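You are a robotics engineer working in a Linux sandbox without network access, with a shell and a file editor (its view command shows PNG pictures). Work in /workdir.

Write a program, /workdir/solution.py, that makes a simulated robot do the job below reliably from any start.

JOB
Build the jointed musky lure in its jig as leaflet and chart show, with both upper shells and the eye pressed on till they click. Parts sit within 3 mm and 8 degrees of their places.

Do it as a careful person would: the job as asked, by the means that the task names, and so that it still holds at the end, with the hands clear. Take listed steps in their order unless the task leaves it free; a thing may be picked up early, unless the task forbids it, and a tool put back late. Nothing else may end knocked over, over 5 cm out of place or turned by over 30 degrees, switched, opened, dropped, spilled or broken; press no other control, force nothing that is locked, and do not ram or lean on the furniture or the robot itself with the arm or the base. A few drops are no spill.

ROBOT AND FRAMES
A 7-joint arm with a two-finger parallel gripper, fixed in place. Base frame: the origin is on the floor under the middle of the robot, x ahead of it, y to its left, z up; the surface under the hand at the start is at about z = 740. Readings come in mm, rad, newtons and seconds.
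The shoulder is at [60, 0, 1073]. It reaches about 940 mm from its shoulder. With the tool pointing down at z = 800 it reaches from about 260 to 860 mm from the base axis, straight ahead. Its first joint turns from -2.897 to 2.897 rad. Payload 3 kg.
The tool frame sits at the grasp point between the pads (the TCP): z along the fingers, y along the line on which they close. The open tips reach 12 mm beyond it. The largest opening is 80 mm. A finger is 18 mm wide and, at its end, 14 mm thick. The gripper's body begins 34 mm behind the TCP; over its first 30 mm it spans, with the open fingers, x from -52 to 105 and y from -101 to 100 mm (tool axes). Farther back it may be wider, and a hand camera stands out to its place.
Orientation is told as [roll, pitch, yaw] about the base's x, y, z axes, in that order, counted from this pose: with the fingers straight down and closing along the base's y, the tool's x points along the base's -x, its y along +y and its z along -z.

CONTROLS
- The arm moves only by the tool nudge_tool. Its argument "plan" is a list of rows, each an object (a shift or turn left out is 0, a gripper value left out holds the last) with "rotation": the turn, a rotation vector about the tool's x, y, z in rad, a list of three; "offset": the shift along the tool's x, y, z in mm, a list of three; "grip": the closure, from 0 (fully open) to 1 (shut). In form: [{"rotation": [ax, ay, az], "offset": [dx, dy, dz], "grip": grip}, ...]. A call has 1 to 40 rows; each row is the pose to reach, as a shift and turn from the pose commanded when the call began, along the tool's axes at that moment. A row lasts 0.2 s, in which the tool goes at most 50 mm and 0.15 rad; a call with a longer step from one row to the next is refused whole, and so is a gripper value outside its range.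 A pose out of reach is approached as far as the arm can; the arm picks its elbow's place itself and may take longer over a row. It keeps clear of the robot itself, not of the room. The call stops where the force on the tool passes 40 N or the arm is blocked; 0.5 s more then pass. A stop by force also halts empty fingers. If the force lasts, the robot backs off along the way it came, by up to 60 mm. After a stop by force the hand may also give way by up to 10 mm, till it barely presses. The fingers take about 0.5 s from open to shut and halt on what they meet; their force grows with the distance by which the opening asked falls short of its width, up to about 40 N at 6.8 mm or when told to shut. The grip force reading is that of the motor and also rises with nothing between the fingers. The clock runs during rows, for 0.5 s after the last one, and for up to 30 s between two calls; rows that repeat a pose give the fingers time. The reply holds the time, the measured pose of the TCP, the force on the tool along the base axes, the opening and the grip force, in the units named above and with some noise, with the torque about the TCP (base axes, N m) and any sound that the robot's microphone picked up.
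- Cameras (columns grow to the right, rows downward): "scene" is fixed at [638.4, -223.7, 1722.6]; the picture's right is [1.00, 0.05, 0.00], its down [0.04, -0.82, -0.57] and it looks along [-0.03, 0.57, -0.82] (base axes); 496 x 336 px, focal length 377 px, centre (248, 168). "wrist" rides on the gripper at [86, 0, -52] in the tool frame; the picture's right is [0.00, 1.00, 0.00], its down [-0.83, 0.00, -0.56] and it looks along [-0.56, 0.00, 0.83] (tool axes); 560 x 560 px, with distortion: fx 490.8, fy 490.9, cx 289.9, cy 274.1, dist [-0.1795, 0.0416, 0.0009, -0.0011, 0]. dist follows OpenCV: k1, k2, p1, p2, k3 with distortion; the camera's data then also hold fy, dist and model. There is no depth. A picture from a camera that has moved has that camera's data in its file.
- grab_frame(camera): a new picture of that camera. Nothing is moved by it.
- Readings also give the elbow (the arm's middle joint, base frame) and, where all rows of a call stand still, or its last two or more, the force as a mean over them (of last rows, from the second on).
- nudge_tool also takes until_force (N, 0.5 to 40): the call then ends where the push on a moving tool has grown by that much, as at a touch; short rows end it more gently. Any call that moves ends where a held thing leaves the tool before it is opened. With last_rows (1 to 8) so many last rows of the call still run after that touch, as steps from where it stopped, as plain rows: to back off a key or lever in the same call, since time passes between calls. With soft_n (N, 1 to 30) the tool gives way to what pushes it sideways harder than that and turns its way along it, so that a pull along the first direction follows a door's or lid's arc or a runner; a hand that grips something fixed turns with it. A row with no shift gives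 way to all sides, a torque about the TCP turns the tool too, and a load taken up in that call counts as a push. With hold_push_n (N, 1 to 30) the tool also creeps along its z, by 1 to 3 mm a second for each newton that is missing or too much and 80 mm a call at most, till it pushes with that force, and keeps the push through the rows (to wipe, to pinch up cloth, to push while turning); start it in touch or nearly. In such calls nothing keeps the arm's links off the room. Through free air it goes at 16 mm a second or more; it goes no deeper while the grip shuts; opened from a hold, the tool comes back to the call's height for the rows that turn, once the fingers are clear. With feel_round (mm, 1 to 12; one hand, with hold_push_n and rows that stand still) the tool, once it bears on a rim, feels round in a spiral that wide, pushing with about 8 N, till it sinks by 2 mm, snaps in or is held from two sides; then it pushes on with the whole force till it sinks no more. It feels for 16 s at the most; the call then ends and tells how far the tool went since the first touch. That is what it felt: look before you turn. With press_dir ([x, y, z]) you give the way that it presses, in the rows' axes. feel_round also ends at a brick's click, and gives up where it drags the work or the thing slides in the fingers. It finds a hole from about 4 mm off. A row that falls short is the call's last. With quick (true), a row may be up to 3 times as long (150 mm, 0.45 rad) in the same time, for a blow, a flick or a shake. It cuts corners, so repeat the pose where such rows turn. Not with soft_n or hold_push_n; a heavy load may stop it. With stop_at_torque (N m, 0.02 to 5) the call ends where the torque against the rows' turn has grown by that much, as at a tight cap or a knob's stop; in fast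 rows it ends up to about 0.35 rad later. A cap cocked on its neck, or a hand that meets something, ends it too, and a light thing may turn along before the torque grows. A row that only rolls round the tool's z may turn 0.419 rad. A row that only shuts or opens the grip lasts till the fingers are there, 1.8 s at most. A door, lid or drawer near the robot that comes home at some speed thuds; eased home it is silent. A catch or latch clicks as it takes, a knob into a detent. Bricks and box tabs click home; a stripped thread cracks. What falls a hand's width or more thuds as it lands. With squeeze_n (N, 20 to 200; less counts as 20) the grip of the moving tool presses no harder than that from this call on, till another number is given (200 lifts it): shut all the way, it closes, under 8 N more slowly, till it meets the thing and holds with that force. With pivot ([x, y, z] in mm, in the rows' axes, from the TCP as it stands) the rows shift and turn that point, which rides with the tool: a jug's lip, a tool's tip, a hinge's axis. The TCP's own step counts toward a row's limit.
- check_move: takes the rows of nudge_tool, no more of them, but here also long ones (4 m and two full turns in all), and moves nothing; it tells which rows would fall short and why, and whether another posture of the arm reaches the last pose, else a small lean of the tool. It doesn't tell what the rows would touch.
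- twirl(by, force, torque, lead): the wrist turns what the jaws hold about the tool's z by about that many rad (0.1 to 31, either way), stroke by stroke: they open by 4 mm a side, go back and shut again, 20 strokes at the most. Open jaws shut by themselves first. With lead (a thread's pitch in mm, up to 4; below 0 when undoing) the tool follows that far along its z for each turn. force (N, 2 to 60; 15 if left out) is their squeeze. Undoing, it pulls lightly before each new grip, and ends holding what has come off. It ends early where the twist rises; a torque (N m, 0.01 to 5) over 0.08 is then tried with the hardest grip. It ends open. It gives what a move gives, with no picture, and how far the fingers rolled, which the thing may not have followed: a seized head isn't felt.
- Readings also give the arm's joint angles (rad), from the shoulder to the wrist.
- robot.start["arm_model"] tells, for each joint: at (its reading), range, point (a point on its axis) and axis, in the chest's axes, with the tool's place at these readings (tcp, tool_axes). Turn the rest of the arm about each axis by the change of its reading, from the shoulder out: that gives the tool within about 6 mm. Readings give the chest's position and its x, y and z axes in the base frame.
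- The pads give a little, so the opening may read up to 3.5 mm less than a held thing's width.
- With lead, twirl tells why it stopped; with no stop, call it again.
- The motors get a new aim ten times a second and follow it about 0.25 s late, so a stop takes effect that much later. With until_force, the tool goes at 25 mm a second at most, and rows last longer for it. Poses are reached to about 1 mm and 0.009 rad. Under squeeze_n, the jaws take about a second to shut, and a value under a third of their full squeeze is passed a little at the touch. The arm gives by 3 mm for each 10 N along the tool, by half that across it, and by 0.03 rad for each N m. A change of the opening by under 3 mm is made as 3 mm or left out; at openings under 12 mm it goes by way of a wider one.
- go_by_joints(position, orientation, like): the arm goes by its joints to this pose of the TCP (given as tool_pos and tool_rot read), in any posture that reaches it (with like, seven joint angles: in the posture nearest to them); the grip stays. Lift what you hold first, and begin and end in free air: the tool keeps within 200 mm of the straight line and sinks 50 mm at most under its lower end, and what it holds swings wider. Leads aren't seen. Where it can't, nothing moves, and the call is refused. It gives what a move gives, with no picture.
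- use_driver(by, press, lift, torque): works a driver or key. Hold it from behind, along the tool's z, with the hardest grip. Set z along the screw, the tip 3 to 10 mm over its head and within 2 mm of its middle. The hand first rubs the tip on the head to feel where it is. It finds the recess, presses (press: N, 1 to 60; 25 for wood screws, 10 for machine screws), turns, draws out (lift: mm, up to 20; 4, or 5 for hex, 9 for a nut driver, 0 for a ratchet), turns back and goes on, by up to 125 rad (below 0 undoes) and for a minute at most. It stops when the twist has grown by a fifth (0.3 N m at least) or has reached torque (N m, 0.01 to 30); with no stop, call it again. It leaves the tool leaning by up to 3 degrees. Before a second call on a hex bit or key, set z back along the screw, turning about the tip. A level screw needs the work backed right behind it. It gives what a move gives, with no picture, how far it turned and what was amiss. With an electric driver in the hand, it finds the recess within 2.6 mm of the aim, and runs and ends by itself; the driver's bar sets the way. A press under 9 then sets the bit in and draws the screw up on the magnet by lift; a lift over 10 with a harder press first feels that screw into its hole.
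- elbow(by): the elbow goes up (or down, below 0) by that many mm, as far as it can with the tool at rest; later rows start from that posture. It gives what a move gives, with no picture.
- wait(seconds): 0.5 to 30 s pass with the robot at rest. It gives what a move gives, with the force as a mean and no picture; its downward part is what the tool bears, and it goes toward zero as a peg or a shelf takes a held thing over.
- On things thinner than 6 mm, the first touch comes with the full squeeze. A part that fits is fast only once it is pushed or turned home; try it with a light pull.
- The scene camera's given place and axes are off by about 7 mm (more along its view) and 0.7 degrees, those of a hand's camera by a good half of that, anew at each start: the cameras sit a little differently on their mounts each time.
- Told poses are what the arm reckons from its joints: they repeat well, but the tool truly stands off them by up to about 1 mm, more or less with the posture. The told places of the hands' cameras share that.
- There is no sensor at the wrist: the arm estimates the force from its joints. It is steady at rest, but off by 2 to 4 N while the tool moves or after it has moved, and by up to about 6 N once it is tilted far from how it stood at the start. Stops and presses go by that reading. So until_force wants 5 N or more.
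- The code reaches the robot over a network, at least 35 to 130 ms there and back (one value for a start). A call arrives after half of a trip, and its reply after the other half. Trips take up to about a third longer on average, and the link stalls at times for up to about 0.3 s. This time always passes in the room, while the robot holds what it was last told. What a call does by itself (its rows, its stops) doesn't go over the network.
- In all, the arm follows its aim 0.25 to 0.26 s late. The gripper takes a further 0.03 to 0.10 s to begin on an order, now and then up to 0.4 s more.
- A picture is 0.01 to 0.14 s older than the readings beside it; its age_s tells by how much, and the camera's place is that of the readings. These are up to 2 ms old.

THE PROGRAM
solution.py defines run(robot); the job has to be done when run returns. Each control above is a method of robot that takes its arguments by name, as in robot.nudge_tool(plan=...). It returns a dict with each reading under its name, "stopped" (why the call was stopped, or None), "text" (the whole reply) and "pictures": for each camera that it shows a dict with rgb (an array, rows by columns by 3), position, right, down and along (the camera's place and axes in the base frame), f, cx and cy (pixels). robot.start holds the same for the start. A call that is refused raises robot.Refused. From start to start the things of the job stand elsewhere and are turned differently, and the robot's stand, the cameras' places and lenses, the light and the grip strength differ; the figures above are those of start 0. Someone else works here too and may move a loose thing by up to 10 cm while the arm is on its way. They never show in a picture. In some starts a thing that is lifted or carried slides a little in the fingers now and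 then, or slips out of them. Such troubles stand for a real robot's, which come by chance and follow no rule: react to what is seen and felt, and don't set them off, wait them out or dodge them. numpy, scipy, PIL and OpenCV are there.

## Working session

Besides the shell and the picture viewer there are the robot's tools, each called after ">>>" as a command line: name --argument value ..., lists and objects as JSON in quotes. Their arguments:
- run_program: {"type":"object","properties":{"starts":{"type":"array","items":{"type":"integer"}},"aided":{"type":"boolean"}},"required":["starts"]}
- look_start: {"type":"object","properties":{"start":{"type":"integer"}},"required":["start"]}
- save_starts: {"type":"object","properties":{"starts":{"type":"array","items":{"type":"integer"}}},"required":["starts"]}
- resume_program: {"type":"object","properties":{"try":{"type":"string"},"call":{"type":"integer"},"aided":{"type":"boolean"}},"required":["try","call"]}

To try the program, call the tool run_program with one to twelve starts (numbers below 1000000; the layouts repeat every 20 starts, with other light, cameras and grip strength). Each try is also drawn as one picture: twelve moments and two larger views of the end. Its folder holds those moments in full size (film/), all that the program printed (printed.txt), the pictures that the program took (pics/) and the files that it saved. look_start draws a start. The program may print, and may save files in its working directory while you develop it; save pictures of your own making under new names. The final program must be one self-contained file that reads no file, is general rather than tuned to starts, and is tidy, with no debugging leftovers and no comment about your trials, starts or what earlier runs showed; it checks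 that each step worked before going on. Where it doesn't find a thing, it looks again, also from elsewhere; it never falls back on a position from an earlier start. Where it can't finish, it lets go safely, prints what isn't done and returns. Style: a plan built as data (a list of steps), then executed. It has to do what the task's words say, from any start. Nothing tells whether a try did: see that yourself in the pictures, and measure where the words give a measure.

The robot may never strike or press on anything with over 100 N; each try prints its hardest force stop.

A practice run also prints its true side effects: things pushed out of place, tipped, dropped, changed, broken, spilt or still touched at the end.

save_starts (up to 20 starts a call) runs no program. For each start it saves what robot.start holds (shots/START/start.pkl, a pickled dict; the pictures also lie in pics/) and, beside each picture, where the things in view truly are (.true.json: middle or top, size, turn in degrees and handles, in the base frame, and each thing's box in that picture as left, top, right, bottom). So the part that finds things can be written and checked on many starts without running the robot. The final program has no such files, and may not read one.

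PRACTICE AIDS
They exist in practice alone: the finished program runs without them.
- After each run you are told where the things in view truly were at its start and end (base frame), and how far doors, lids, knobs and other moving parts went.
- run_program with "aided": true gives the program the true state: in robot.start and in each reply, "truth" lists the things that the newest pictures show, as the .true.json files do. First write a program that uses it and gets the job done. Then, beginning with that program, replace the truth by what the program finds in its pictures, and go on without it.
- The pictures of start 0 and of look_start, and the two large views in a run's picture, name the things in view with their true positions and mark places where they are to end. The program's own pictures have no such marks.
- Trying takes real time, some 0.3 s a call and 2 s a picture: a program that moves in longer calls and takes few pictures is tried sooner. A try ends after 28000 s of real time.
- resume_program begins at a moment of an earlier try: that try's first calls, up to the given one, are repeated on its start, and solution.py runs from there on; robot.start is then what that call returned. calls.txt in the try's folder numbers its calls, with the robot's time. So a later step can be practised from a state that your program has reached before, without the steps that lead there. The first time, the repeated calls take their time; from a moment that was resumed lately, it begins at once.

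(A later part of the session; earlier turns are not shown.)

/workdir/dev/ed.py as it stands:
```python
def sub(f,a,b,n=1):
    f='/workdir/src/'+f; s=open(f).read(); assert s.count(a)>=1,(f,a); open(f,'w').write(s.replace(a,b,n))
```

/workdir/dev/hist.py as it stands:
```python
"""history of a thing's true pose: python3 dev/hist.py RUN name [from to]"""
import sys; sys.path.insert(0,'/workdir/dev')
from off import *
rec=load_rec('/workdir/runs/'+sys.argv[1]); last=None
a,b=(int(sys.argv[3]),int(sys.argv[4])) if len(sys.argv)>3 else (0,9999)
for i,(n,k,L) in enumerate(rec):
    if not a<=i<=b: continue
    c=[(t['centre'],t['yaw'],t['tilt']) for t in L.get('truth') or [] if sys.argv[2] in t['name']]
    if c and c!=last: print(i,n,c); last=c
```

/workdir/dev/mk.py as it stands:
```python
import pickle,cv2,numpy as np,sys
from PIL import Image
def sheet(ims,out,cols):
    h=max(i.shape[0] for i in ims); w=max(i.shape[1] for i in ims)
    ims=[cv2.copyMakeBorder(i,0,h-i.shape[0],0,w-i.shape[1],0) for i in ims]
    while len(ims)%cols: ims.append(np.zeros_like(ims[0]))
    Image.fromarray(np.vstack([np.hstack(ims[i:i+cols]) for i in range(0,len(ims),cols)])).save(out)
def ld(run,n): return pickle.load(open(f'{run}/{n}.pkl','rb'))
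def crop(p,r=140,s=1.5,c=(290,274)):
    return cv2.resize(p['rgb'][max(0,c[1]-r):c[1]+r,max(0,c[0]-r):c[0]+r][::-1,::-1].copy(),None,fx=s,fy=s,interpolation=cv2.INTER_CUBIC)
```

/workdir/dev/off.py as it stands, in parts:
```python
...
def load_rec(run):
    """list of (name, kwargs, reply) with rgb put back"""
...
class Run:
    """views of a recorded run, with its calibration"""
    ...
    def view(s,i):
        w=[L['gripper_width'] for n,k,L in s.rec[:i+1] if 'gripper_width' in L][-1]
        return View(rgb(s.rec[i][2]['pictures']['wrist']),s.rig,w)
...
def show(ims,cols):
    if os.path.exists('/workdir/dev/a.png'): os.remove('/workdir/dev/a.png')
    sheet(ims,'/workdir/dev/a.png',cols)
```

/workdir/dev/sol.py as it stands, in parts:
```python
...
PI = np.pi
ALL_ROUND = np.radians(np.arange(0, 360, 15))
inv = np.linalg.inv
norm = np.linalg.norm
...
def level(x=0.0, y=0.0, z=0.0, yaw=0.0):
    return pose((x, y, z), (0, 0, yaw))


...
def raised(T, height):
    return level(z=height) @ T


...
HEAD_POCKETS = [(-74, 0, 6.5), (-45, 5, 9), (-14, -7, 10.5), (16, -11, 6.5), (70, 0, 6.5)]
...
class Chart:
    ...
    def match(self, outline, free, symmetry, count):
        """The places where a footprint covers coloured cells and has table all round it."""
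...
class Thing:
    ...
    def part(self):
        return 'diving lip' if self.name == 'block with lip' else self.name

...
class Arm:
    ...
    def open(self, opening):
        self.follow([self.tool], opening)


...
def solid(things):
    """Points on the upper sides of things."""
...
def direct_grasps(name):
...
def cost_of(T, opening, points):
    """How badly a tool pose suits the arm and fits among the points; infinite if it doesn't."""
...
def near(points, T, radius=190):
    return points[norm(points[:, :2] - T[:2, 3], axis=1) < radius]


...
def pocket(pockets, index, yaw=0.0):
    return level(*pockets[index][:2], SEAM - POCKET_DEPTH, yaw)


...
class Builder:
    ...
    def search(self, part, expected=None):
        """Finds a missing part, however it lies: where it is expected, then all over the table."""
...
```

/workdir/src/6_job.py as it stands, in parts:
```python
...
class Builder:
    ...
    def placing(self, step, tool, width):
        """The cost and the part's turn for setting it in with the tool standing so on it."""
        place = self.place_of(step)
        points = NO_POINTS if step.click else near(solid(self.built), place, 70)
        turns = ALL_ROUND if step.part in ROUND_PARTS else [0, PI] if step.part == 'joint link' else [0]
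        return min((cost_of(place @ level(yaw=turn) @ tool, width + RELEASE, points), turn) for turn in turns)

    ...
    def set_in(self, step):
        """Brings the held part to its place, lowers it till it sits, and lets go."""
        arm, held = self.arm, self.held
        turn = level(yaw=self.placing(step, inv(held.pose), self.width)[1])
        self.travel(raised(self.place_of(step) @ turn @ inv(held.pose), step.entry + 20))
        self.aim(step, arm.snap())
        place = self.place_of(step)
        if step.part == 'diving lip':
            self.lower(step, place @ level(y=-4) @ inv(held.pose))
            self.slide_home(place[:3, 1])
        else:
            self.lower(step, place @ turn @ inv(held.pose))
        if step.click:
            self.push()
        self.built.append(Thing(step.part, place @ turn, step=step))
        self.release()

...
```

>>> run_program --starts '[62,63,66,67,68,69,70,73]' --aided true

```text
start 62: the program ran to its end; ended at 456 s after 282 calls; force stops 0; side effects: none; picture: runs/022_start62/film.png
truly, at the start (base frame, mm): lower head shell middle [219.0, 577.0, 749.0], turned 30.0 degrees; lower tail shell middle [364.0, 820.0, 749.0], turned 119.0 degrees; wire hanger middle [441.0, 395.0, 748.0], turned 9.0 degrees; wire hanger middle [315.0, 394.0, 748.0], turned -173.0 degrees; wire hanger middle [221.0, 692.0, 748.0], turned -108.0 degrees; wire hanger middle [403.0, 734.0, 748.0], turned 71.0 degrees; joint link middle [734.0, 451.0, 748.0], turned -30.0 degrees; large ballast slug middle [640.0, 271.0, 748.0], turned 42.0 degrees; small ballast slug middle [469.0, 326.0, 748.0], turned 15.0 degrees; rattle chamber middle [615.0, 530.0, 748.0], turned -50.0 degrees; diving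 lip middle [691.0, 512.0, 763.0], turned -61.0 degrees; upper head shell middle [727.0, 195.0, 751.0], turned -124.0 degrees; upper tail shell middle [519.0, 235.0, 749.0], turned 68.0 degrees; glass eye middle [737.0, 88.0, 745.0], turned 68.0 degrees
truly, at the end (base frame, mm): lower head shell middle [533.0, 422.0, 761.0], turned -45.0 degrees; lower tail shell middle [426.0, 529.0, 761.0], turned -45.0 degrees; wire hanger middle [529.0, 395.0, 769.0], turned -135.0 degrees; wire hanger middle [407.0, 524.0, 769.0], turned -135.0 degrees; wire hanger middle [392.0, 562.0, 769.0], turned 136.0 degrees; wire hanger middle [592.0, 364.0, 769.0], turned -46.0 degrees; joint link middle [467.0, 489.0, 769.0], turned 134.0 degrees; diving lip middle [542.0, 366.0, 770.0], turned -44.0 degrees; upper head shell middle [533.0, 422.0, 781.0], turned -45.0 degrees; upper tail shell middle [426.0, 529.0, 779.0], turned -45.0 degrees; glass eye middle [570.0, 386.0, 793.0], turned 97.0 degrees; slotted block middle [687.0, 509.0, 747.0], turned -61.0 degrees; lure chart middle [886.0, 536.0, 873.0], turned -48.0 degrees
Trying again: the part has slipped from the fingers.
Trying again: the lower head shell has slid in the fingers.
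The lure is built.

start 63: the program ran to its end; ended at 502 s after 310 calls; force stops 0; side effects: none; picture: runs/022_start63/film.png
truly, at the start (base frame, mm): lower head shell middle [306.0, 426.0, 749.0], turned -15.0 degrees; lower tail shell middle [230.0, 650.0, 749.0], turned -150.0 degrees; wire hanger middle [333.0, 623.0, 748.0], turned -42.0 degrees; wire hanger middle [584.0, 507.0, 748.0], turned 41.0 degrees; joint link middle [299.0, 794.0, 748.0], turned -116.0 degrees; large ballast slug middle [424.0, 288.0, 748.0], turned -20.0 degrees; small ballast slug middle [607.0, 137.0, 748.0], turned 3.0 degrees; rattle chamber middle [629.0, 460.0, 748.0], turned -27.0 degrees; diving lip middle [719.0, 433.0, 763.0], turned -17.0 degrees; upper head shell middle [829.0, 259.0, 751.0], turned -56.0 degrees; upper tail shell middle [725.0, 176.0, 749.0], turned -56.0 degrees; glass eye middle [504.0, 306.0, 745.0], turned 158.0 degrees
truly, at the end (base frame, mm): lower head shell middle [568.0, 387.0, 761.0], turned -45.0 degrees; lower tail shell middle [461.0, 493.0, 761.0], turned -45.0 degrees; wire hanger middle [426.0, 526.0, 769.0], turned 136.0 degrees; wire hanger middle [441.0, 489.0, 769.0], turned -134.0 degrees; wire hanger middle [627.0, 330.0, 769.0], turned -42.0 degrees; wire hanger middle [564.0, 360.0, 769.0], turned -132.0 degrees; joint link middle [502.0, 453.0, 769.0], turned 136.0 degrees; diving lip middle [578.0, 332.0, 770.0], turned -43.0 degrees; upper head shell middle [568.0, 387.0, 781.0], turned -44.0 degrees; upper tail shell middle [461.0, 493.0, 779.0], turned -45.0 degrees; glass eye middle [605.0, 351.0, 793.0], turned -157.0 degrees; slotted block middle [717.0, 429.0, 747.0], turned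 -17.0 degrees; lure chart middle [912.0, 492.0, 873.0], turned -51.0 degrees; leaflet middle [575.0, 832.0, 873.0], turned -46.0 degrees
The lure is built.

start 66: the program ran to its end; ended at 475 s after 294 calls; force stops 0; side effects: none; picture: runs/022_start66/film.png
truly, at the start (base frame, mm): lower head shell middle [218.0, 437.0, 749.0], turned 104.0 degrees; lower tail shell middle [226.0, 645.0, 749.0], turned 108.0 degrees; wire hanger middle [304.0, 681.0, 748.0], turned 12.0 degrees; wire hanger middle [296.0, 503.0, 748.0], turned 138.0 degrees; wire hanger middle [406.0, 660.0, 748.0], turned -27.0 degrees; wire hanger middle [336.0, 786.0, 748.0], turned -72.0 degrees; joint link middle [526.0, 619.0, 748.0], turned -118.0 degrees; large ballast slug middle [745.0, 281.0, 748.0], turned 101.0 degrees; small ballast slug middle [489.0, 580.0, 748.0], turned -149.0 degrees; rattle chamber middle [730.0, 323.0, 748.0], turned 45.0 degrees; diving lip middle [659.0, 466.0, 763.0], turned -75.0 degrees; upper head shell middle [565.0, 111.0, 751.0], turned 174.0 degrees; upper tail shell middle [773.0, 80.0, 749.0], turned 31.0 degrees; glass eye middle [838.0, 174.0, 745.0], turned -87.0 degrees
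truly, at the end (base frame, mm): lower head shell middle [533.0, 423.0, 761.0], turned -45.0 degrees; lower tail shell middle [425.0, 529.0, 761.0], turned -44.0 degrees; wire hanger middle [527.0, 395.0, 769.0], turned -135.0 degrees; wire hanger middle [406.0, 525.0, 769.0], turned -134.0 degrees; wire hanger middle [390.0, 562.0, 769.0], turned 137.0 degrees; wire hanger middle [592.0, 364.0, 769.0], turned -45.0 degrees; joint link middle [466.0, 489.0, 769.0], turned -46.0 degrees; diving lip middle [542.0, 366.0, 770.0], turned -43.0 degrees; upper head shell middle [533.0, 423.0, 781.0], turned -44.0 degrees; upper tail shell middle [425.0, 529.0, 779.0], turned -44.0 degrees; glass eye middle [570.0, 386.0, 793.0], turned -29.0 degrees; slotted block middle [654.0, 463.0, 747.0], turned -75.0 degrees; leaflet middle [537.0, 831.0, 873.0], turned -49.0 degrees; lure chart middle [894.0, 512.0, 873.0], turned -33.0 degrees
Trying again: the wire hanger has slid in the fingers.
Trying again: the part has slipped from the fingers.
The lure is built.

start 67: the program ran to its end; ended at 485 s after 287 calls; force stops 0; side effects: none; picture: runs/022_start67/film.png
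truly, at the start (base frame, mm): lower head shell middle [186.0, 701.0, 749.0], turned -45.0 degrees; lower tail shell middle [88.0, 664.0, 749.0], turned -25.0 degrees; joint link middle [458.0, 647.0, 748.0], turned 82.0 degrees; small ballast slug middle [633.0, 355.0, 748.0], turned -178.0 degrees; rattle chamber middle [689.0, 328.0, 748.0], turned -34.0 degrees; diving lip middle [589.0, 572.0, 763.0], turned -61.0 degrees; upper head shell middle [490.0, 266.0, 751.0], turned 127.0 degrees; upper tail shell middle [758.0, 227.0, 749.0], turned 113.0 degrees
truly, at the end (base frame, mm): lower head shell middle [498.0, 458.0, 761.0], turned -45.0 degrees; lower tail shell middle [390.0, 564.0, 761.0], turned -45.0 degrees; wire hanger middle [556.0, 400.0, 769.0], turned -45.0 degrees; wire hanger middle [493.0, 430.0, 769.0], turned -133.0 degrees; wire hanger middle [371.0, 560.0, 769.0], turned -132.0 degrees; wire hanger middle [355.0, 598.0, 769.0], turned 136.0 degrees; joint link middle [432.0, 524.0, 769.0], turned -45.0 degrees; diving lip middle [507.0, 402.0, 770.0], turned -45.0 degrees; upper head shell middle [498.0, 458.0, 781.0], turned -45.0 degrees; upper tail shell middle [390.0, 564.0, 779.0], turned -45.0 degrees; glass eye middle [534.0, 421.0, 793.0], turned 163.0 degrees; slotted block middle [585.0, 570.0, 747.0], turned -61.0 degrees; lure chart middle [831.0, 566.0, 873.0], turned -40.0 degrees; leaflet middle [504.0, 895.0, 873.0], turned -51.0 degrees
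Trying again: the joint link is not in the fingers.
The lure is built.

start 68: the program ran to its end; ended at 521 s after 319 calls; force stops 0; side effects: none; picture: runs/022_start68/film.png
truly, at the start (base frame, mm): lower head shell middle [277.0, 808.0, 749.0], turned -43.0 degrees; lower tail shell middle [416.0, 713.0, 749.0], turned -41.0 degrees; wire hanger middle [264.0, 513.0, 748.0], turned 37.0 degrees; wire hanger middle [195.0, 491.0, 748.0], turned 62.0 degrees; joint link middle [684.0, 476.0, 748.0], turned 135.0 degrees; large ballast slug middle [510.0, 639.0, 748.0], turned 153.0 degrees; small ballast slug middle [552.0, 235.0, 748.0], turned 112.0 degrees; rattle chamber middle [749.0, 243.0, 748.0], turned 83.0 degrees; diving lip middle [712.0, 376.0, 763.0], turned -47.0 degrees; upper head shell middle [656.0, 97.0, 751.0], turned 94.0 degrees; upper tail shell middle [851.0, 151.0, 749.0], turned 172.0 degrees; slotted block middle [708.0, 372.0, 747.0], turned -47.0 degrees
truly, at the end (base frame, mm): lower head shell middle [568.0, 388.0, 761.0], turned -45.0 degrees; lower tail shell middle [461.0, 494.0, 761.0], turned -44.0 degrees; wire hanger middle [426.0, 527.0, 769.0], turned 136.0 degrees; wire hanger middle [441.0, 489.0, 769.0], turned -135.0 degrees; wire hanger middle [563.0, 360.0, 769.0], turned -135.0 degrees; wire hanger middle [627.0, 330.0, 769.0], turned -44.0 degrees; joint link middle [502.0, 453.0, 769.0], turned 134.0 degrees; diving lip middle [577.0, 333.0, 770.0], turned -45.0 degrees; upper head shell middle [568.0, 388.0, 781.0], turned -45.0 degrees; upper tail shell middle [461.0, 494.0, 779.0], turned -45.0 degrees; glass eye middle [605.0, 351.0, 793.0], turned 0.0 degrees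; slotted block middle [708.0, 372.0, 747.0], turned -47.0 degrees; leaflet middle [587.0, 802.0, 873.0], turned -44.0 degrees; lure chart middle [910.0, 497.0, 873.0], turned -42.0 degrees
Trying again: the wire hanger is not where it was.
The lure is built.

start 69: the program ran to its end; ended at 481 s after 301 calls; force stops 0; side effects: none; picture: runs/022_start69/film.png
truly, at the start (base frame, mm): lower head shell middle [207.0, 690.0, 749.0], turned -53.0 degrees; lower tail shell middle [99.0, 568.0, 749.0], turned 71.0 degrees; wire hanger middle [522.0, 633.0, 748.0], turned -112.0 degrees; joint link middle [356.0, 404.0, 748.0], turned 41.0 degrees; large ballast slug middle [570.0, 568.0, 748.0], turned -88.0 degrees; small ballast slug middle [752.0, 389.0, 748.0], turned -120.0 degrees; rattle chamber middle [551.0, 492.0, 748.0], turned -166.0 degrees; diving lip middle [644.0, 422.0, 763.0], turned -13.0 degrees; upper head shell middle [511.0, 145.0, 751.0], turned 109.0 degrees; upper tail shell middle [773.0, 158.0, 749.0], turned 20.0 degrees; glass eye middle [712.0, 376.0, 745.0], turned 179.0 degrees
truly, at the end (base frame, mm): lower head shell middle [497.0, 458.0, 761.0], turned -45.0 degrees; lower tail shell middle [390.0, 564.0, 761.0], turned -45.0 degrees; wire hanger middle [556.0, 401.0, 769.0], turned -46.0 degrees; wire hanger middle [356.0, 597.0, 769.0], turned 136.0 degrees; wire hanger middle [492.0, 431.0, 769.0], turned -134.0 degrees; wire hanger middle [370.0, 560.0, 769.0], turned -135.0 degrees; joint link middle [432.0, 524.0, 769.0], turned -44.0 degrees; diving lip middle [507.0, 403.0, 770.0], turned -44.0 degrees; upper head shell middle [497.0, 458.0, 781.0], turned -44.0 degrees;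 upper tail shell middle [390.0, 564.0, 779.0], turned -45.0 degrees; glass eye middle [534.0, 422.0, 793.0], turned -166.0 degrees; slotted block middle [643.0, 417.0, 747.0], turned -13.0 degrees; leaflet middle [540.0, 886.0, 873.0], turned -33.0 degrees; lure chart middle [860.0, 561.0, 873.0], turned -46.0 degrees
Trying again: the joint link has slid in the fingers.
The lure is built.

start 70: the program ran to its end; ended at 450 s after 272 calls; force stops 0; side effects: none; picture: runs/022_start70/film.png
truly, at the start (base frame, mm): lower head shell middle [292.0, 605.0, 749.0], turned -45.0 degrees; lower tail shell middle [308.0, 783.0, 749.0], turned -111.0 degrees; wire hanger middle [456.0, 265.0, 748.0], turned 61.0 degrees; wire hanger middle [283.0, 518.0, 748.0], turned -107.0 degrees; joint link middle [485.0, 582.0, 748.0], turned -167.0 degrees; large ballast slug middle [672.0, 466.0, 748.0], turned 130.0 degrees; small ballast slug middle [770.0, 327.0, 748.0], turned 83.0 degrees; rattle chamber middle [517.0, 240.0, 748.0], turned -10.0 degrees; diving lip middle [766.0, 423.0, 763.0], turned -23.0 degrees; upper head shell middle [855.0, 213.0, 751.0], turned 141.0 degrees; upper tail shell middle [650.0, 143.0, 749.0], turned 69.0 degrees; glass eye middle [786.0, 128.0, 745.0], turned 162.0 degrees
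truly, at the end (base frame, mm): lower head shell middle [603.0, 352.0, 761.0], turned -45.0 degrees; lower tail shell middle [497.0, 458.0, 761.0], turned -45.0 degrees; wire hanger middle [662.0, 294.0, 769.0], turned -46.0 degrees; wire hanger middle [598.0, 325.0, 769.0], turned -134.0 degrees; wire hanger middle [477.0, 453.0, 769.0], turned -134.0 degrees; wire hanger middle [462.0, 492.0, 769.0], turned 135.0 degrees; joint link middle [538.0, 418.0, 769.0], turned 135.0 degrees; diving lip middle [613.0, 295.0, 770.0], turned -44.0 degrees; upper head shell middle [603.0, 352.0, 781.0], turned -45.0 degrees; upper tail shell middle [497.0, 458.0, 779.0], turned -45.0 degrees; glass eye middle [640.0, 315.0, 793.0], turned 179.0 degrees; slotted block middle [764.0, 418.0, 747.0], turned -23.0 degrees; lure chart middle [944.0, 465.0, 873.0], turned -44.0 degrees; leaflet middle [606.0, 798.0, 873.0], turned -44.0 degrees
Trying again: the wire hanger is not in the fingers.
The lure is built.

start 73: the program ran to its end; ended at 430 s after 257 calls; force stops 0; side effects: none; picture: runs/022_start73/film.png
truly, at the start (base frame, mm): lower head shell middle [392.0, 248.0, 749.0], turned -168.0 degrees; lower tail shell middle [344.0, 684.0, 749.0], turned 140.0 degrees; joint link middle [561.0, 599.0, 748.0], turned 135.0 degrees; large ballast slug middle [694.0, 215.0, 748.0], turned 74.0 degrees; small ballast slug middle [842.0, 60.0, 748.0], turned 30.0 degrees; rattle chamber middle [570.0, 267.0, 748.0], turned 127.0 degrees; diving lip middle [745.0, 427.0, 763.0], turned -8.0 degrees; upper head shell middle [661.0, 58.0, 751.0], turned 141.0 degrees; upper tail shell middle [750.0, 129.0, 749.0], turned 43.0 degrees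; glass eye middle [582.0, 209.0, 745.0], turned -134.0 degrees
truly, at the end (base frame, mm): lower head shell middle [603.0, 353.0, 761.0], turned -45.0 degrees; lower tail shell middle [496.0, 459.0, 761.0], turned -45.0 degrees; wire hanger middle [477.0, 454.0, 769.0], turned -131.0 degrees; wire hanger middle [461.0, 492.0, 769.0], turned 137.0 degrees; wire hanger middle [662.0, 295.0, 769.0], turned -45.0 degrees; wire hanger middle [599.0, 325.0, 769.0], turned -136.0 degrees; joint link middle [537.0, 418.0, 769.0], turned 133.0 degrees; diving lip middle [613.0, 297.0, 770.0], turned -45.0 degrees; upper head shell middle [603.0, 353.0, 781.0], turned -44.0 degrees; upper tail shell middle [496.0, 459.0, 779.0], turned -44.0 degrees; glass eye middle [640.0, 316.0, 793.0], turned -121.0 degrees; slotted block middle [744.0, 422.0, 747.0], turned -8.0 degrees; leaflet middle [596.0, 781.0, 873.0], turned -43.0 degrees; lure chart middle [970.0, 446.0, 873.0], turned -37.0 degrees
The lure is built.
```

```bash
cd /workdir; for s in 67 70 68; do echo "== $s"; grep -v "    mv\|    snap" runs/022_start$s/log.txt | grep -B4 -A5 "TROUBLE" | cut -c1-210; done
```

```text
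== 67
[50 84s] ===== joint link
[50 84s] choose joint link [458.12 647.82] cost 0.95 direct True open 72.0 [  0.     5.   113.49]
[52 87s] look joint link 0.73 moved [0.06 0.17] 0.32 | true [0.2 1. ] dz 0.0 dyaw 0 tilt 0
[56 92s] shut 0.0 50.0 0.09 [-3.01  2.98 -0.15] 1.79 | true [-15.8 -78.7] dz 0.0 dyaw 1 tilt 0
[57 93s] TROUBLE the joint link is not in the fingers
[60 99s] stock [('block with lip', array([588., 573.]), 0.76), ('joint link', array([472., 725.]), 0.81), ('wire hanger', array([347., 714.]), 0.71), ('wire hanger', array([319., 734.]), 0.68), ('glass eye', ar
[68 116s] inspect joint link joint link [471.9  724.62 740.  ] 0.81 4 -> (array([471.68, 724.97, 740.  ]), 0.64, 0, False, '| true [0.7 1. ] dz 0.0 dyaw 0 tilt 0')
[68 116s] choose joint link [471.68 724.97] cost 2.36 direct False open 27.8 [  0.   -10.    -6.78]
[70 124s] look joint link 0.72 moved [0.32 0.14] -0.14 | true [1.  1.1] dz 0.0 dyaw -0 tilt 0
[74 128s] shut 10.7 11.8 0.72 [-0.45  0.6  -0.4 ] 1.09 | true [-1.2  1.2] dz 0.0 dyaw 5 tilt 0
== 70
[148 235s] ===== wire hanger
[148 235s] choose wire hanger [451.02 254.29] cost 0.42 direct True open 27.88 [  0.     0.   153.49]
[150 239s] look wire hanger 0.69 moved [-0.65  0.01] 2.24 | true [0.2 0.1] dz 0.0 dyaw 1 tilt 0
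[154 243s] shut 0.0 11.88 0.15 [ 0.8   1.62 -0.79] 3.14 | true [-10.7 -68.1] dz 0.0 dyaw 1 tilt 0
[155 245s] TROUBLE the wire hanger is not in the fingers
[158 252s] stock [('wire hanger', array([463., 321.]), 0.78)]
[166 266s] inspect wire hanger wire hanger [463.   321.07 740.  ] 0.78 4 -> (array([462.75, 321.16, 740.  ]), 0.59, 0, False, '| true [1.2 0.2] dz 0.0 dyaw -0 tilt 0')
[166 266s] choose wire hanger [462.75 321.16] cost 0.41 direct True open 27.88 [  0.     0.   152.23]
[168 268s] look wire hanger 0.71 moved [-0.12  0.31] 1.55 | true [0.8 0.7] dz 0.0 dyaw 1 tilt 0
[172 272s] shut 10.5 11.88 0.66 [-1.15  0.38 -0.09] 0.02 | true [ 0.5 -0.1] dz 0.0 dyaw 1 tilt 0
== 68
[181 276s] check wire hanger 0.6 [-0.64  1.58] 0.24 | true [-0.   0.1] dz 0.0 dyaw 0 tilt 0
[181 276s] ===== wire hanger
[181 276s] choose wire hanger [284.29 684.84] cost 1.75 direct True open 27.89 [ 0.   10.   96.22]
[183 283s] look wire hanger 0.4 moved [0.23 0.25] 2.16 | true [-1.5 -0.8] dz 0.0 dyaw 2 tilt 0
[183 283s] TROUBLE the wire hanger is not where it was
[186 288s] stock [('wire hanger', array([285., 685.]), 0.65)]
[194 301s] inspect wire hanger wire hanger [284.6  685.12 740.  ] 0.65 4 -> (array([284.77, 685.59, 740.  ]), 0.64, 0, False, '| true [-1.1 -0.4] dz 0.0 dyaw 2 tilt 0')
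[194 301s] choose wire hanger [284.77 685.59] cost 1.76 direct True open 27.89 [ 0.   10.   97.83]
[196 305s] look wire hanger 0.55 moved [-0.14  0.05] -0.19 | true [-1.3 -0.3] dz 0.0 dyaw 2 tilt 0
[200 309s] shut 9.6 11.89 0.69 [-0.3   0.23 -0.2 ] -1.63 | true [-1.  -0.7] dz 0.0 dyaw 0 tilt 0
```

```bash
cd /workdir; cat > dev/t60.py <<'E'
import re,glob,sys,collections,numpy as np
Q=collections.defaultdict(list)
for f in sorted(glob.glob('runs/01[89]_*/log.txt')+glob.glob('runs/02*/log.txt')):
    run=f.split('/')[1]; part=None
    for l in open(f):
        m=re.match(r'\[(\d+) \d+s\] (look|check) ([a-z ]+) ([\d.]+)',l)
        t=re.search(r'true \[\s*(-?[\d.]+)\s+(-?[\d.]+)\s*\]',l)
        if m and t and np.hypot(float(t[1]),float(t[2]))<4: Q[m[2],m[3]].append((float(m[4]),run,m[1]))
for k,v in sorted(Q.items()):
    v.sort(); print(k,len(v),'med %.2f'%np.median([a[0] for a in v]),[(a,b[1:3]+'/'+b[9:],c) for a,b,c in v[:3]])
E
python3 dev/t60.py
```

```text
('check', 'diving lip') 46 med 0.69 [(0.54, '22/69', '195'), (0.57, '22/62', '245'), (0.58, '22/62', '225')]
('check', 'glass eye') 21 med 0.98 [(0.97, '19/38', '331'), (0.97, '21/60', '250'), (0.97, '22/63', '306')]
('check', 'joint link') 43 med 0.69 [(0.58, '20/52', '318'), (0.59, '20/52', '303'), (0.61, '20/47', '512')]
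('check', 'large slug') 46 med 0.71 [(0.51, '22/66', '254'), (0.58, '22/73', '211'), (0.59, '22/68', '261')]
('check', 'lower head shell') 24 med 0.88 [(0.85, '20/47', '50'), (0.86, '19/31', '111'), (0.86, '21/64', '80')]
('check', 'lower tail shell') 24 med 0.83 [(0.78, '21/61', '48'), (0.79, '18/26', '36'), (0.81, '20/43', '36')]
('check', 'rattle chamber') 47 med 0.76 [(0.44, '22/69', '213'), (0.62, '21/64', '229'), (0.63, '21/60', '215')]
('check', 'small slug') 43 med 0.73 [(0.62, '21/64', '213'), (0.62, '22/69', '197'), (0.64, '22/73', '195')]
('check', 'upper head shell') 28 med 0.76 [(0.43, '19/31', '728'), (0.48, '19/31', '286'), (0.49, '19/31', '654')]
('check', 'upper tail shell') 23 med 0.77 [(0.59, '22/66', '252'), (0.61, '18/22', '224'), (0.66, '18/26', '218')]
('check', 'wire hanger') 174 med 0.65 [(0.0, '20/43', '468'), (0.0, '20/52', '554'), (0.5, '21/64', '229')]
('look', 'block with lip') 48 med 0.59 [(0.49, '20/43', '329'), (0.49, '22/63', '216'), (0.5, '19/39', '277')]
('look', 'diving lip') 4 med 0.69 [(0.49, '20/43', '352'), (0.67, '20/52', '263'), (0.71, '20/52', '284')]
('look', 'glass eye') 22 med 0.98 [(0.97, '20/47', '594'), (0.97, '20/52', '582'), (0.97, '22/68', '288')]
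('look', 'joint link') 32 med 0.76 [(0.68, '21/64', '82'), (0.69, '22/63', '82'), (0.7, '19/39', '130')]
('look', 'large slug') 25 med 0.78 [(0.69, '22/63', '135'), (0.72, '18/22', '107'), (0.73, '20/43', '221')]
('look', 'lower head shell') 26 med 0.90 [(0.84, '22/68', '69'), (0.87, '21/61', '50'), (0.88, '18/22', '51')]
('look', 'lower tail shell') 31 med 0.86 [(0.68, '21/61', '36'), (0.76, '19/38', '88'), (0.78, '18/22', '24')]
('look', 'rattle chamber') 31 med 0.88 [(0.68, '20/43', '131'), (0.83, '20/43', '111'), (0.83, '22/69', '225')]
('look', 'small slug') 35 med 0.78 [(0.64, '20/47', '101'), (0.64, '20/47', '160'), (0.68, '20/43', '186')]
('look', 'upper head shell') 42 med 0.81 [(0.68, '19/31', '398'), (0.69, '19/31', '322'), (0.69, '19/31', '472')]
('look', 'upper tail shell') 27 med 0.80 [(0.66, '21/61', '197'), (0.7, '18/26', '206'), (0.7, '22/62', '229')]
('look', 'wire hanger') 139 med 0.65 [(0.4, '22/68', '183'), (0.42, '19/39', '252'), (0.43, '19/39', '263')]
```

```bash
cd /workdir; grep -v "    mv\|    snap" runs/022_start69/log.txt | sed -n '/^\[21[0-9] /,/^\[24[0-9] /p' | cut -c1-200; python3 dev/hist.py 022_start69 "rattle chamber" 2>&1 | tail -20 | cut -c1-160; sed -n 1,200p dev/off.py | grep -n "def \|class "
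```

```text
[211 320s] check upper tail shell 0.79 [ 2.37 -0.66] -0.18 | true [ 0.4 -1.8] dz 0.0 dyaw -0 tilt 0
[211 320s] ===== upper head shell
[213 324s] check rattle chamber 0.44 [-2.56  2.21] 0.0 | true [-0.2  2. ] dz 0.0 dyaw 171 tilt 25
[215 326s] stock []
[223 339s] inspect rattle chamber rattle chamber [468.75 494.96 761.  ] 0 4 -> (array([470.49, 489.79, 765.88]), 0.73, 25, True, '| true [-0.4 -0.3] dz 12.1 dyaw -9 tilt 25')
[223 339s] choose rattle chamber [470.49 489.79] cost 1.1 direct False open 32.84 [ 0.23 25.49 72.24]
[225 354s] look rattle chamber 0.83 moved [0.15 0.05] -0.0 | true [-0.2 -0.3] dz 12.1 dyaw -9 tilt 25
[228 358s] shut 15.3 16.84 1.0 [0. 0. 0.] 0.0 | true [-0.3 -1.1] dz 11.8 dyaw -9 tilt 25
[229 359s] set down 0.0 [327.17 398.77] [ 0.    0.   67.01] 763.2
[235 372s] stock [('rattle chamber', array([328., 399.]), 0.75)]
[243 384s] inspect rattle chamber rattle chamber [328.3  399.16 740.  ] 0.75 4 -> (array([328.01, 398.99, 740.  ]), 0.84, 0, False, '| true [ 0. -1.] dz 0.0 dyaw 91 tilt 0')
89 nudge_tool [([469.0, 492.0, 769.0], -91.0, 0)]
117 nudge_tool [([469.0, 493.0, 769.0], -90.0, 0)]
118 nudge_tool [([468.0, 494.0, 770.0], -94.0, 0)]
119 nudge_tool [([468.0, 494.0, 773.0], -96.0, 25)]
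190 nudge_tool [([468.0, 495.0, 773.0], -96.0, 25)]
191 nudge_tool [([468.0, 494.0, 773.0], -96.0, 25)]
192 nudge_tool [([469.0, 493.0, 773.0], -96.0, 25)]
228 nudge_tool [([469.0, 494.0, 773.0], -96.0, 25)]
229 nudge_tool [([469.0, 494.0, 793.0], -96.0, 25)]
230 nudge_tool [([327.0, 399.0, 768.0], -93.0, 1)]
231 nudge_tool [([328.0, 400.0, 748.0], -93.0, 0)]
250 nudge_tool [([328.0, 400.0, 768.0], -93.0, 0)]
251 nudge_tool [([470.0, 492.0, 798.0], -91.0, 0)]
253 nudge_tool [([469.0, 492.0, 782.0], -91.0, 0)]
254 nudge_tool [([469.0, 493.0, 770.0], -90.0, 0)]
255 nudge_tool [([469.0, 493.0, 769.0], -90.0, 0)]
271 nudge_tool [([469.0, 492.0, 769.0], -91.0, 0)]
273 nudge_tool [([470.0, 494.0, 769.0], -92.0, 0)]
294 nudge_tool [([469.0, 494.0, 770.0], -92.0, 0)]
295 nudge_tool [([469.0, 494.0, 769.0], -92.0, 0)]
7:def told(p):
12:def mkview(p,corr=np.eye(4),w=None):
15:def draw(v,items,s=2,pad=25,mask=None,crop=True,gap=3):
26:def tpose(t):
31:def load_rec(run):
43:def rgb(p):
46:class Replay:
48:    class Refused(Exception): pass
49:    def __init__(s,run):
51:    def __getattr__(s,n):
52:        def call(**k):
59:class Run:
61:    def __init__(s,name):
66:    def view(s,i):
69:    def truth(s,i,name):
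71:def show(ims,cols):
```

```bash
cd /workdir; sed -n '/^\[10[6-9] /,/^\[122 /p' runs/022_start69/log.txt | cut -c1-190 | head -40; cd dev; python3 - <<'E'
from off import *
r=Run('022_start69')
rec=load_rec('/workdir/runs/022_start69')
for i in range(114,122):
    L=rec[i][2]; print(i,rec[i][0],L['tool_pos'],np.degrees(L['tool_rot']).round(1),L['gripper_width'],[(t['centre'],t['tilt']) for t in L.get('truth') or [] if 'large' in t['name']])
ims=[np.clip(r.view(i).image,0,255).astype(np.uint8) for i in range(112,123) if rec[i][0]=='grab_frame']
show(ims,3)
E
```

```text
[106 158s]     snap [ 0.1  0.2 -0.4]
[106 158s] refit lower tail shell 0.83 [0.07 0.4 ] -0.02 | true [ 0.4 -0.4] dz 0.0 dyaw -0 tilt 0
[106 158s] check small slug 0.72 [0.2  0.43] -0.0 | true [ 0.6 -0.3] dz 0.0 dyaw 120 tilt 0
[106 158s] ===== large slug
[106 158s] choose large slug [569.55 566.7 ] cost 0.02 direct True open 36.0 [ 0.    0.   41.96]
[107 162s]     mv [569.6 566.  817.3] err [ 0.1 -0.7  0.3] F [-0.4, -0.1, 0.4] w 36.4 q -0.1 -0.77
[108 162s]     snap [ 0.   0.  -0.1]
[108 162s] look large slug 0.74 moved [0.07 0.5 ] 0.0 | true [-0.4 -0.8] dz 0.0 dyaw 88 tilt 0
[109 163s]     mv [569.6 566.5 794.7] err [-0.  -0.7  0.7] F [0.4, 0.7, 0.1] w 36.4 q -0.09 -0.78
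[110 165s]     mv [569.8 567.5 762.2] err [0.2 0.3 0.2] F [0.6, 1.4, 1.3] w 36.4 q -0.09 -0.77
[111 166s]     mv [569.8 567.4 760.9] err [ 0.  -0.1 -1.3] F [0.7, 0.9, 1.2] w 18.5 q -0.09 -0.77
[112 166s]     snap [0.1 0.2 0.1]
[112 166s] shut 18.5 20.0 0.69 [ 0.27 -0.1  -1.11] 0.0 | true [ 0.  -0.9] dz 0.0 dyaw 88 tilt 0
[113 168s]     mv [569.8 568.  782.4] err [-0.1  0.4  1.4] F [-0.1, 0.0, -0.6] w 18.5 q -0.09 -0.77
[114 171s]     mv [481.8 461.3 809.9] err [-0.5 -0.  -1.1] F [1.4, 0.4, -1.6] w 18.5 q -0.26 -0.13
[115 171s]     snap [ 0.2 -0.1  0.1]
[115 171s] in hand 0.75 0.69 [-0.01  0.   -0.  ] 0.0 | true [-0.3 -1.1] dz -0.1 dyaw 88 tilt 1
[115 171s] refit lower head shell 0.86 [ 0.3  -0.06] -0.09 | true [ 0.2 -1. ] dz 0.0 dyaw -0 tilt 0
[116 172s]     mv [482.6 461.5 795.5] err [0.  0.2 0.5] F [1.6, 1.1, 0.5] w 18.5 q -0.25 -0.12
[117 174s]     mv [483.1 461.9 782.8] err [0.5 0.6 8.8] F [0.3, 0.5, 2.0] w 18.5 q -0.24 -0.13 stopped in row 10: the force on the tool changed by as much as was asked; the commanded pose no
[117 174s] proud 0.77 [-0.06  0.81]
[118 175s]     mv [483.7 459.9 782.8] err [ 0.6 -2.   0. ] F [2.4, -2.2, 1.7] w 25.7 q -0.24 -0.13
[119 177s]     mv [482.7 462.  837.9] err [-1.   1.7  0.1] F [0.3, 0.6, -1.1] w 26.5 q -0.27 -0.1
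[120 177s]     snap [-0.  -0.   0.2]
[120 177s] refit lower head shell 0.78 [-0.57  1.05] 0.03 | true [ 0.6 -1. ] dz 0.0 dyaw -0 tilt 0
[120 177s] check large slug 0.74 [-0.16  0.88] 0.0 | true [ 0.3 -0.3] dz 0.0 dyaw 89 tilt 0
[120 177s] ===== wire hanger
[120 177s] choose wire hanger [409.73 685.52] cost 0.37 direct True open 27.88 [ 0.    0.   37.36]
[121 180s]     mv [409.6 684.8 817.5] err [-0.1 -0.7 -0.9] F [1.2, 0.3, 0.5] w 36.4 q -0.03 -0.66
[122 180s]     snap [-0.1  0.2 -0. ]
114 nudge_tool [482.0, 461.9, 809.4] [ 0.   0.2 45.1] 18.5 [([482.0, 462.0, 797.0], 1)]Traceback (most recent call last):
  File "<stdin>", line 5, in <module>
KeyError: 'tool_pos'
```

```bash
cd /workdir/dev; cat > t61.py <<'E'
from off import *
import glob,re
for d in sorted(glob.glob('/workdir/runs/02[12]_*')):
    rec=load_rec(d); part=None; out=[]
    for l in open(d+'/log.txt'):
        m=re.match(r'\[(\d+) \d+s\] ===== (.*)',l)
        if m: part=m[2]
        m=re.match(r'\[(\d+) \d+s\] shut .*?\[\s*(\S+)\s+(\S+)\s+(\S+?)\s*\]',l)
        if m: dz=float(m[4])
        m=re.match(r'\[(\d+) \d+s\] proud (\S+)',l)
        if m and part in ('large slug','small slug','rattle chamber','joint link'):
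            L=rec[int(m[1])][2]; out.append(f"{part.split()[0]} {np.degrees(L['tool_rot'][2]):.0f} dz{dz:.1f}")
    print(d[-7:],' | '.join(out))
jig=level(500,450,752,-PI/4); H=jig@level(58)
built=[Thing('jig',jig),Thing('lower head shell',H),Thing('rattle chamber',H@pocket(HEAD_POCKETS,1))]
place=H@pocket(HEAD_POCKETS,2); g=direct_grasps('large slug')[0]
for dz in (0,-1.1,0.9):
    print(dz,[round(cost_of(place@level(yaw=t)@raised(g.tool,dz),26.3,near(solid(built),place,70)),1) for t in ALL_ROUND])
E
python3 t61.py
```

```text
start60 joint 45 dz-0.6 | rattle 105 dz1.0 | small 121 dz0.6 | large 90 dz0.5
start61 joint 46 dz-0.5 | rattle 105 dz0.1 | small 120 dz-0.3 | large 90 dz-0.3
start64 joint 45 dz-0.6 | rattle 14 dz-0.7 | small 120 dz-0.5 | large 30 dz-0.7
start65 joint 45 dz0.4 | rattle 105 dz0.6 | small 120 dz0.1 | large 90 dz0.7
start62 joint -136 dz-1.0 | rattle 105 dz0.5 | small 120 dz-0.1 | large 90 dz-0.3
start63 joint 47 dz0.3 | rattle 105 dz-0.2 | small 120 dz0.1 | large 90 dz-0.2
start66 joint 45 dz0.8 | rattle 105 dz-0.3 | small 120 dz-0.1 | large 90 dz-0.5
start67 joint 47 dz0.2 | rattle 105 dz0.4 | small 120 dz0.0 | large 90 dz0.1
start68 joint 45 dz0.6 | rattle 105 dz-0.2 | small 120 dz0.0 | large 15 dz-0.9
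start69 joint 44 dz-0.2 | rattle 120 dz0.3 | small 15 dz-0.9 | large 45 dz-1.1
start70 joint 45 dz-0.1 | rattle 105 dz0.3 | small 120 dz0.3 | large 75 dz0.8
start73 joint 46 dz0.5 | rattle 104 dz0.0 | small 120 dz0.3 | large 74 dz0.2
0 [np.float64(0.6), np.float64(0.4), np.float64(2.5), inf, inf, inf, inf, np.float64(3.4), np.float64(0.0), np.float64(0.0), np.float64(0.1), np.float64(0.1), np.float64(0.2), np.float64(0.2), np.float64(2.4), inf, inf, inf, inf, np.float64(4.4), inf, inf, inf, np.float64(1.0)]
-1.1 [inf, inf, inf, inf, inf, inf, inf, inf, inf, inf, inf, inf, inf, inf, inf, inf, inf, inf, inf, inf, inf, inf, inf, inf]
0.9 [np.float64(0.6), np.float64(0.4), np.float64(2.5), inf, inf, inf, inf, np.float64(3.4), np.float64(0.0), np.float64(0.0), np.float64(0.1), np.float64(0.1), np.float64(0.2), np.float64(0.2), np.float64(2.4), inf, inf, inf, inf, np.float64(4.4), inf, inf, inf, np.float64(1.0)]
```

```bash
cd /workdir/dev; python3 - <<'E'
from ed import sub
sub('6_job.py', '''        turn = level(yaw=self.placing(step, inv(held.pose), self.width)[1])
''', '''        over_rim = raised(inv(held.pose), 3)   # the rim is alike at every turn; only the neighbours count
        turn = level(yaw=self.placing(step, over_rim, self.width)[1])
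''')
E
cd ..
cat > dev/t62.py <<'E'
"""any built insert that the truth shows tilted or displaced at some time, and force stops, per run"""
import sys; sys.path.insert(0,'/workdir/dev')
from off import *
import glob
for d in sorted(sum((glob.glob('/workdir/runs/'+p+'_*') for p in sys.argv[1:]),[])):
    rec=load_rec(d); out={}
    for i,(n,k,L) in enumerate(rec):
        for t in L.get('truth') or []:
            if t['tilt']>=4 and 760<t['centre'][2]<778 and L.get('gripper_width',0)>0 and 'tool_pos' in L and norm(np.array(L['tool_pos'])-t['centre'])>45:
                out.setdefault(t['name'],[]).append((i,t['tilt']))
    print(d[-7:],{k:(v[0],v[-1],max(a[1] for a in v)) for k,v in out.items()})
E
python3 dev/t62.py 018 019 021 022
```

```text
start22 {}
start26 {}
start36 {'diving lip': ((201, 5), (229, 5), 5)}
start37 {}
start31 {'wire hanger': ((224, 6), (775, 6), 6)}
start38 {}
start39 {}
start57 {'diving lip': ((225, 4), (267, 4), 4)}
start60 {}
start61 {'wire hanger': ((240, 4), (255, 4), 4)}
start64 {}
start65 {}
start62 {'lower tail shell': ((29, 4), (29, 4), 4), 'diving lip': ((223, 6), (255, 6), 6)}
start63 {'joint link': ((104, 4), (129, 5), 5)}
start66 {}
start67 {}
start68 {}
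start69 {'rattle chamber': ((119, 25), (226, 25), 25), 'diving lip': ((193, 5), (270, 7), 7)}
start70 {}
start73 {}
```

```bash
cd /workdir; for r in runs/02[12]_*; do echo -n "${r:14} "; python3 dev/rel.py ${r#runs/}; done; python3 dev/hist.py 022_start69 "diving lip" | tail -22 | cut -c1-100
```

```text
60 260 cham(-0,-1,z769) slug(0,0,z769) slug(1,-1,z769) hang(-1,1,z769,y1) hang(0,0,z769) hang(0,0,z769,y-1) hang(0,1,z769) lip(0,0,z770,y1) shel(0,0,z779) shel(0,0,z781,y1) eye(-0,-0,z793)
61 271 cham(-1,-1,z769) slug(-0,-0,z769) hang(-0,1,z769,y2) hang(-0,-0,z769,y1) hang(0,0,z769,y2) hang(-1,1,z769) lip(-1,-0,z770,y1) shel(0,0,z779) shel(0,0,z781,y1) eye(-0,-0,z793)
64 265 cham(-0,-1,z769) slug(-1,1,z769) slug(1,-1,z769) hang(-0,1,z769,y1) hang(-0,-0,z769) hang(0,0,z769,y1) hang(0,1,z769,y-1) lip(0,-1,z770) shel(0,0,z779) shel(0,0,z781,y1) eye(-0,-0,z793)
65 254 cham(0,-0,z769) slug(1,1,z769) hang(-0,1,z769,y1) hang(0,0,z769,y1) hang(-1,1,z769) hang(2,1,z769,y-1) lip(1,-0,z770) shel(0,0,z779,y1) shel(0,0,z781) eye(0,0,z793)
62 282 cham(-0,1,z769) slug(-1,1,z769) slug(1,1,z769) hang(-1,1,z769,y1) hang(-0,1,z769) hang(-1,0,z769) hang(0,1,z769,y-1) lip(-1,-0,z770,y1) shel(0,0,z779) shel(0,0,z781) eye(-0,1,z793)
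63 310 cham(0,-0,z769) slug(0,-1,z769) slug(-0,1,z769) hang(-0,1,z769,y1) hang(-0,-0,z769,y1) hang(-1,0,z769,y3) hang(-0,1,z769,y3) lip(-1,1,z770,y2) shel(0,0,z779) shel(0,0,z781,y1) eye(-0,-0,z793)
66 294 cham(-0,-1,z769) slug(-1,1,z769) slug(-0,-0,z769) hang(-0,1,z769,y1) hang(-1,0,z769) hang(1,-0,z769) hang(1,0,z769) lip(0,-1,z770,y2) shel(0,0,z779) shel(0,0,z781,y1) eye(0,-1,z793)
67 287 cham(-1,-0,z769) slug(-1,1,z769) hang(0,1,z769,y1) hang(-1,0,z769,y3) hang(0,0,z769,y2) hang(-0,-0,z769) lip(-1,-0,z770) shel(0,0,z779) shel(0,0,z781) eye(-0,-1,z793)
68 319 slug(-0,-1,z769) hang(-0,1,z769) hang(0,0,z769,y-1) hang(0,0,z769) hang(0,1,z769,y1) lip(-1,0,z770) shel(0,0,z779,y-1) shel(0,0,z781) eye(0,0,z793)
69 301 cham(-0,1,z769) slug(-1,1,z769) slug(-0,1,z769) hang(-1,1,z769,y1) hang(-0,-0,z769) hang(-1,-0,z769,y1) hang(-0,1,z769,y-1) lip(-1,1,z770,y1) shel(0,0,z779) shel(0,0,z781,y1) eye(-0,-0,z793)
70 272 cham(0,-0,z769) slug(-1,1,z769) slug(1,1,z769) hang(0,1,z769) hang(0,0,z769,y1) hang(-1,-0,z769,y1) hang(0,1,z769,y-1) lip(1,-0,z770,y1) shel(0,0,z779) shel(0,0,z781) eye(0,0,z793)
73 257 cham(0,-0,z769) slug(0,0,z769) slug(1,1,z769) hang(-0,1,z769,y2) hang(-0,1,z769,y4) hang(-1,1,z769,y-1) hang(0,1,z769) lip(0,0,z770) shel(0,0,z779,y1) shel(0,0,z781,y1) eye(0,-1,z793)
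0 start [([644.0, 422.0, 763.0], -13.0, 0)]
183 nudge_tool [([644.0, 422.0, 763.0], -13.0, 1)]
185 nudge_tool [([644.0, 423.0, 784.0], -13.0, 1)]
186 nudge_tool [([507.0, 402.0, 802.0], -45.0, 1)]
188 nudge_tool [([503.0, 399.0, 786.0], -45.0, 1)]
189 nudge_tool [([504.0, 399.0, 770.0], -45.0, 1)]
190 nudge_tool [([507.0, 403.0, 770.0], -45.0, 1)]
191 nudge_tool [([506.0, 402.0, 770.0], -45.0, 1)]
192 nudge_tool [([507.0, 401.0, 770.0], -44.0, 5)]
228 nudge_tool [([507.0, 401.0, 770.0], -44.0, 4)]
270 nudge_tool [([508.0, 401.0, 770.0], -43.0, 7)]
271 nudge_tool [([506.0, 402.0, 770.0], -45.0, 0)]
273 nudge_tool [([505.0, 401.0, 770.0], -46.0, 0)]
280 nudge_tool [([507.0, 403.0, 770.0], -45.0, 0)]
294 nudge_tool [([507.0, 403.0, 770.0], -44.0, 0)]
```

```bash
cd /workdir; cat > dev/t63.py <<'E'
import re,glob,sys,collections,numpy as np
Q=collections.defaultdict(list)
for f in sorted(glob.glob('runs/01[2-9]_*/log.txt')+glob.glob('runs/02*/log.txt')):
    run=f.split('/')[1]
    for l in open(f):
        m=re.match(r'\[(\d+) \d+s\] (look) ([a-z ]+) ([\d.]+)',l)
        t=re.search(r'true \[\s*(-?[\d.]+)\s+(-?[\d.]+)\s*\].*dyaw (\S+) tilt (\d+)',l)
        if m and (not t or np.hypot(float(t[1]),float(t[2]))>4) and 'block' not in m[3]: Q[m[3]].append((float(m[4]),run[1:3]+'/'+run[9:],m[1]))
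for k,v in sorted(Q.items()): print(k,sorted(v,reverse=True)[:9])
E
python3 dev/t63.py; cd dev; python3 - <<'E'
from off import *
ims=[]
for run,i in (('022_start68',183),('022_start68',196),('019_start39',252)):
    r=Run(run); v=r.view(i); ims.append(np.clip(v.image,0,255).astype(np.uint8)[130:560,60:500])
show(ims,3)
E
```

```text
glass eye [(0.32, '16/1', '765'), (0.32, '16/1', '751'), (0.3, '16/1', '778'), (0.1, '20/51', '328')]
large slug [(0.86, '16/2', '212'), (0.77, '16/2', '232'), (0.11, '15/4', '38')]
lower head shell [(0.13, '16/1', '50'), (0.12, '16/2', '80'), (0.06, '12/16', '38')]
lower tail shell [(0.29, '12/2', '35'), (0.16, '12/2', '39'), (0.13, '13/4', '24'), (0.09, '17/14', '25'), (0.03, '13/3', '25')]
rattle chamber [(0.04, '20/43', '98')]
small slug [(0.03, '20/47', '182')]
upper tail shell [(0.08, '20/52', '305')]
wire hanger [(0.48, '19/31', '211'), (0.46, '19/31', '213'), (0.42, '16/5', '306'), (0.41, '19/39', '200')]
```

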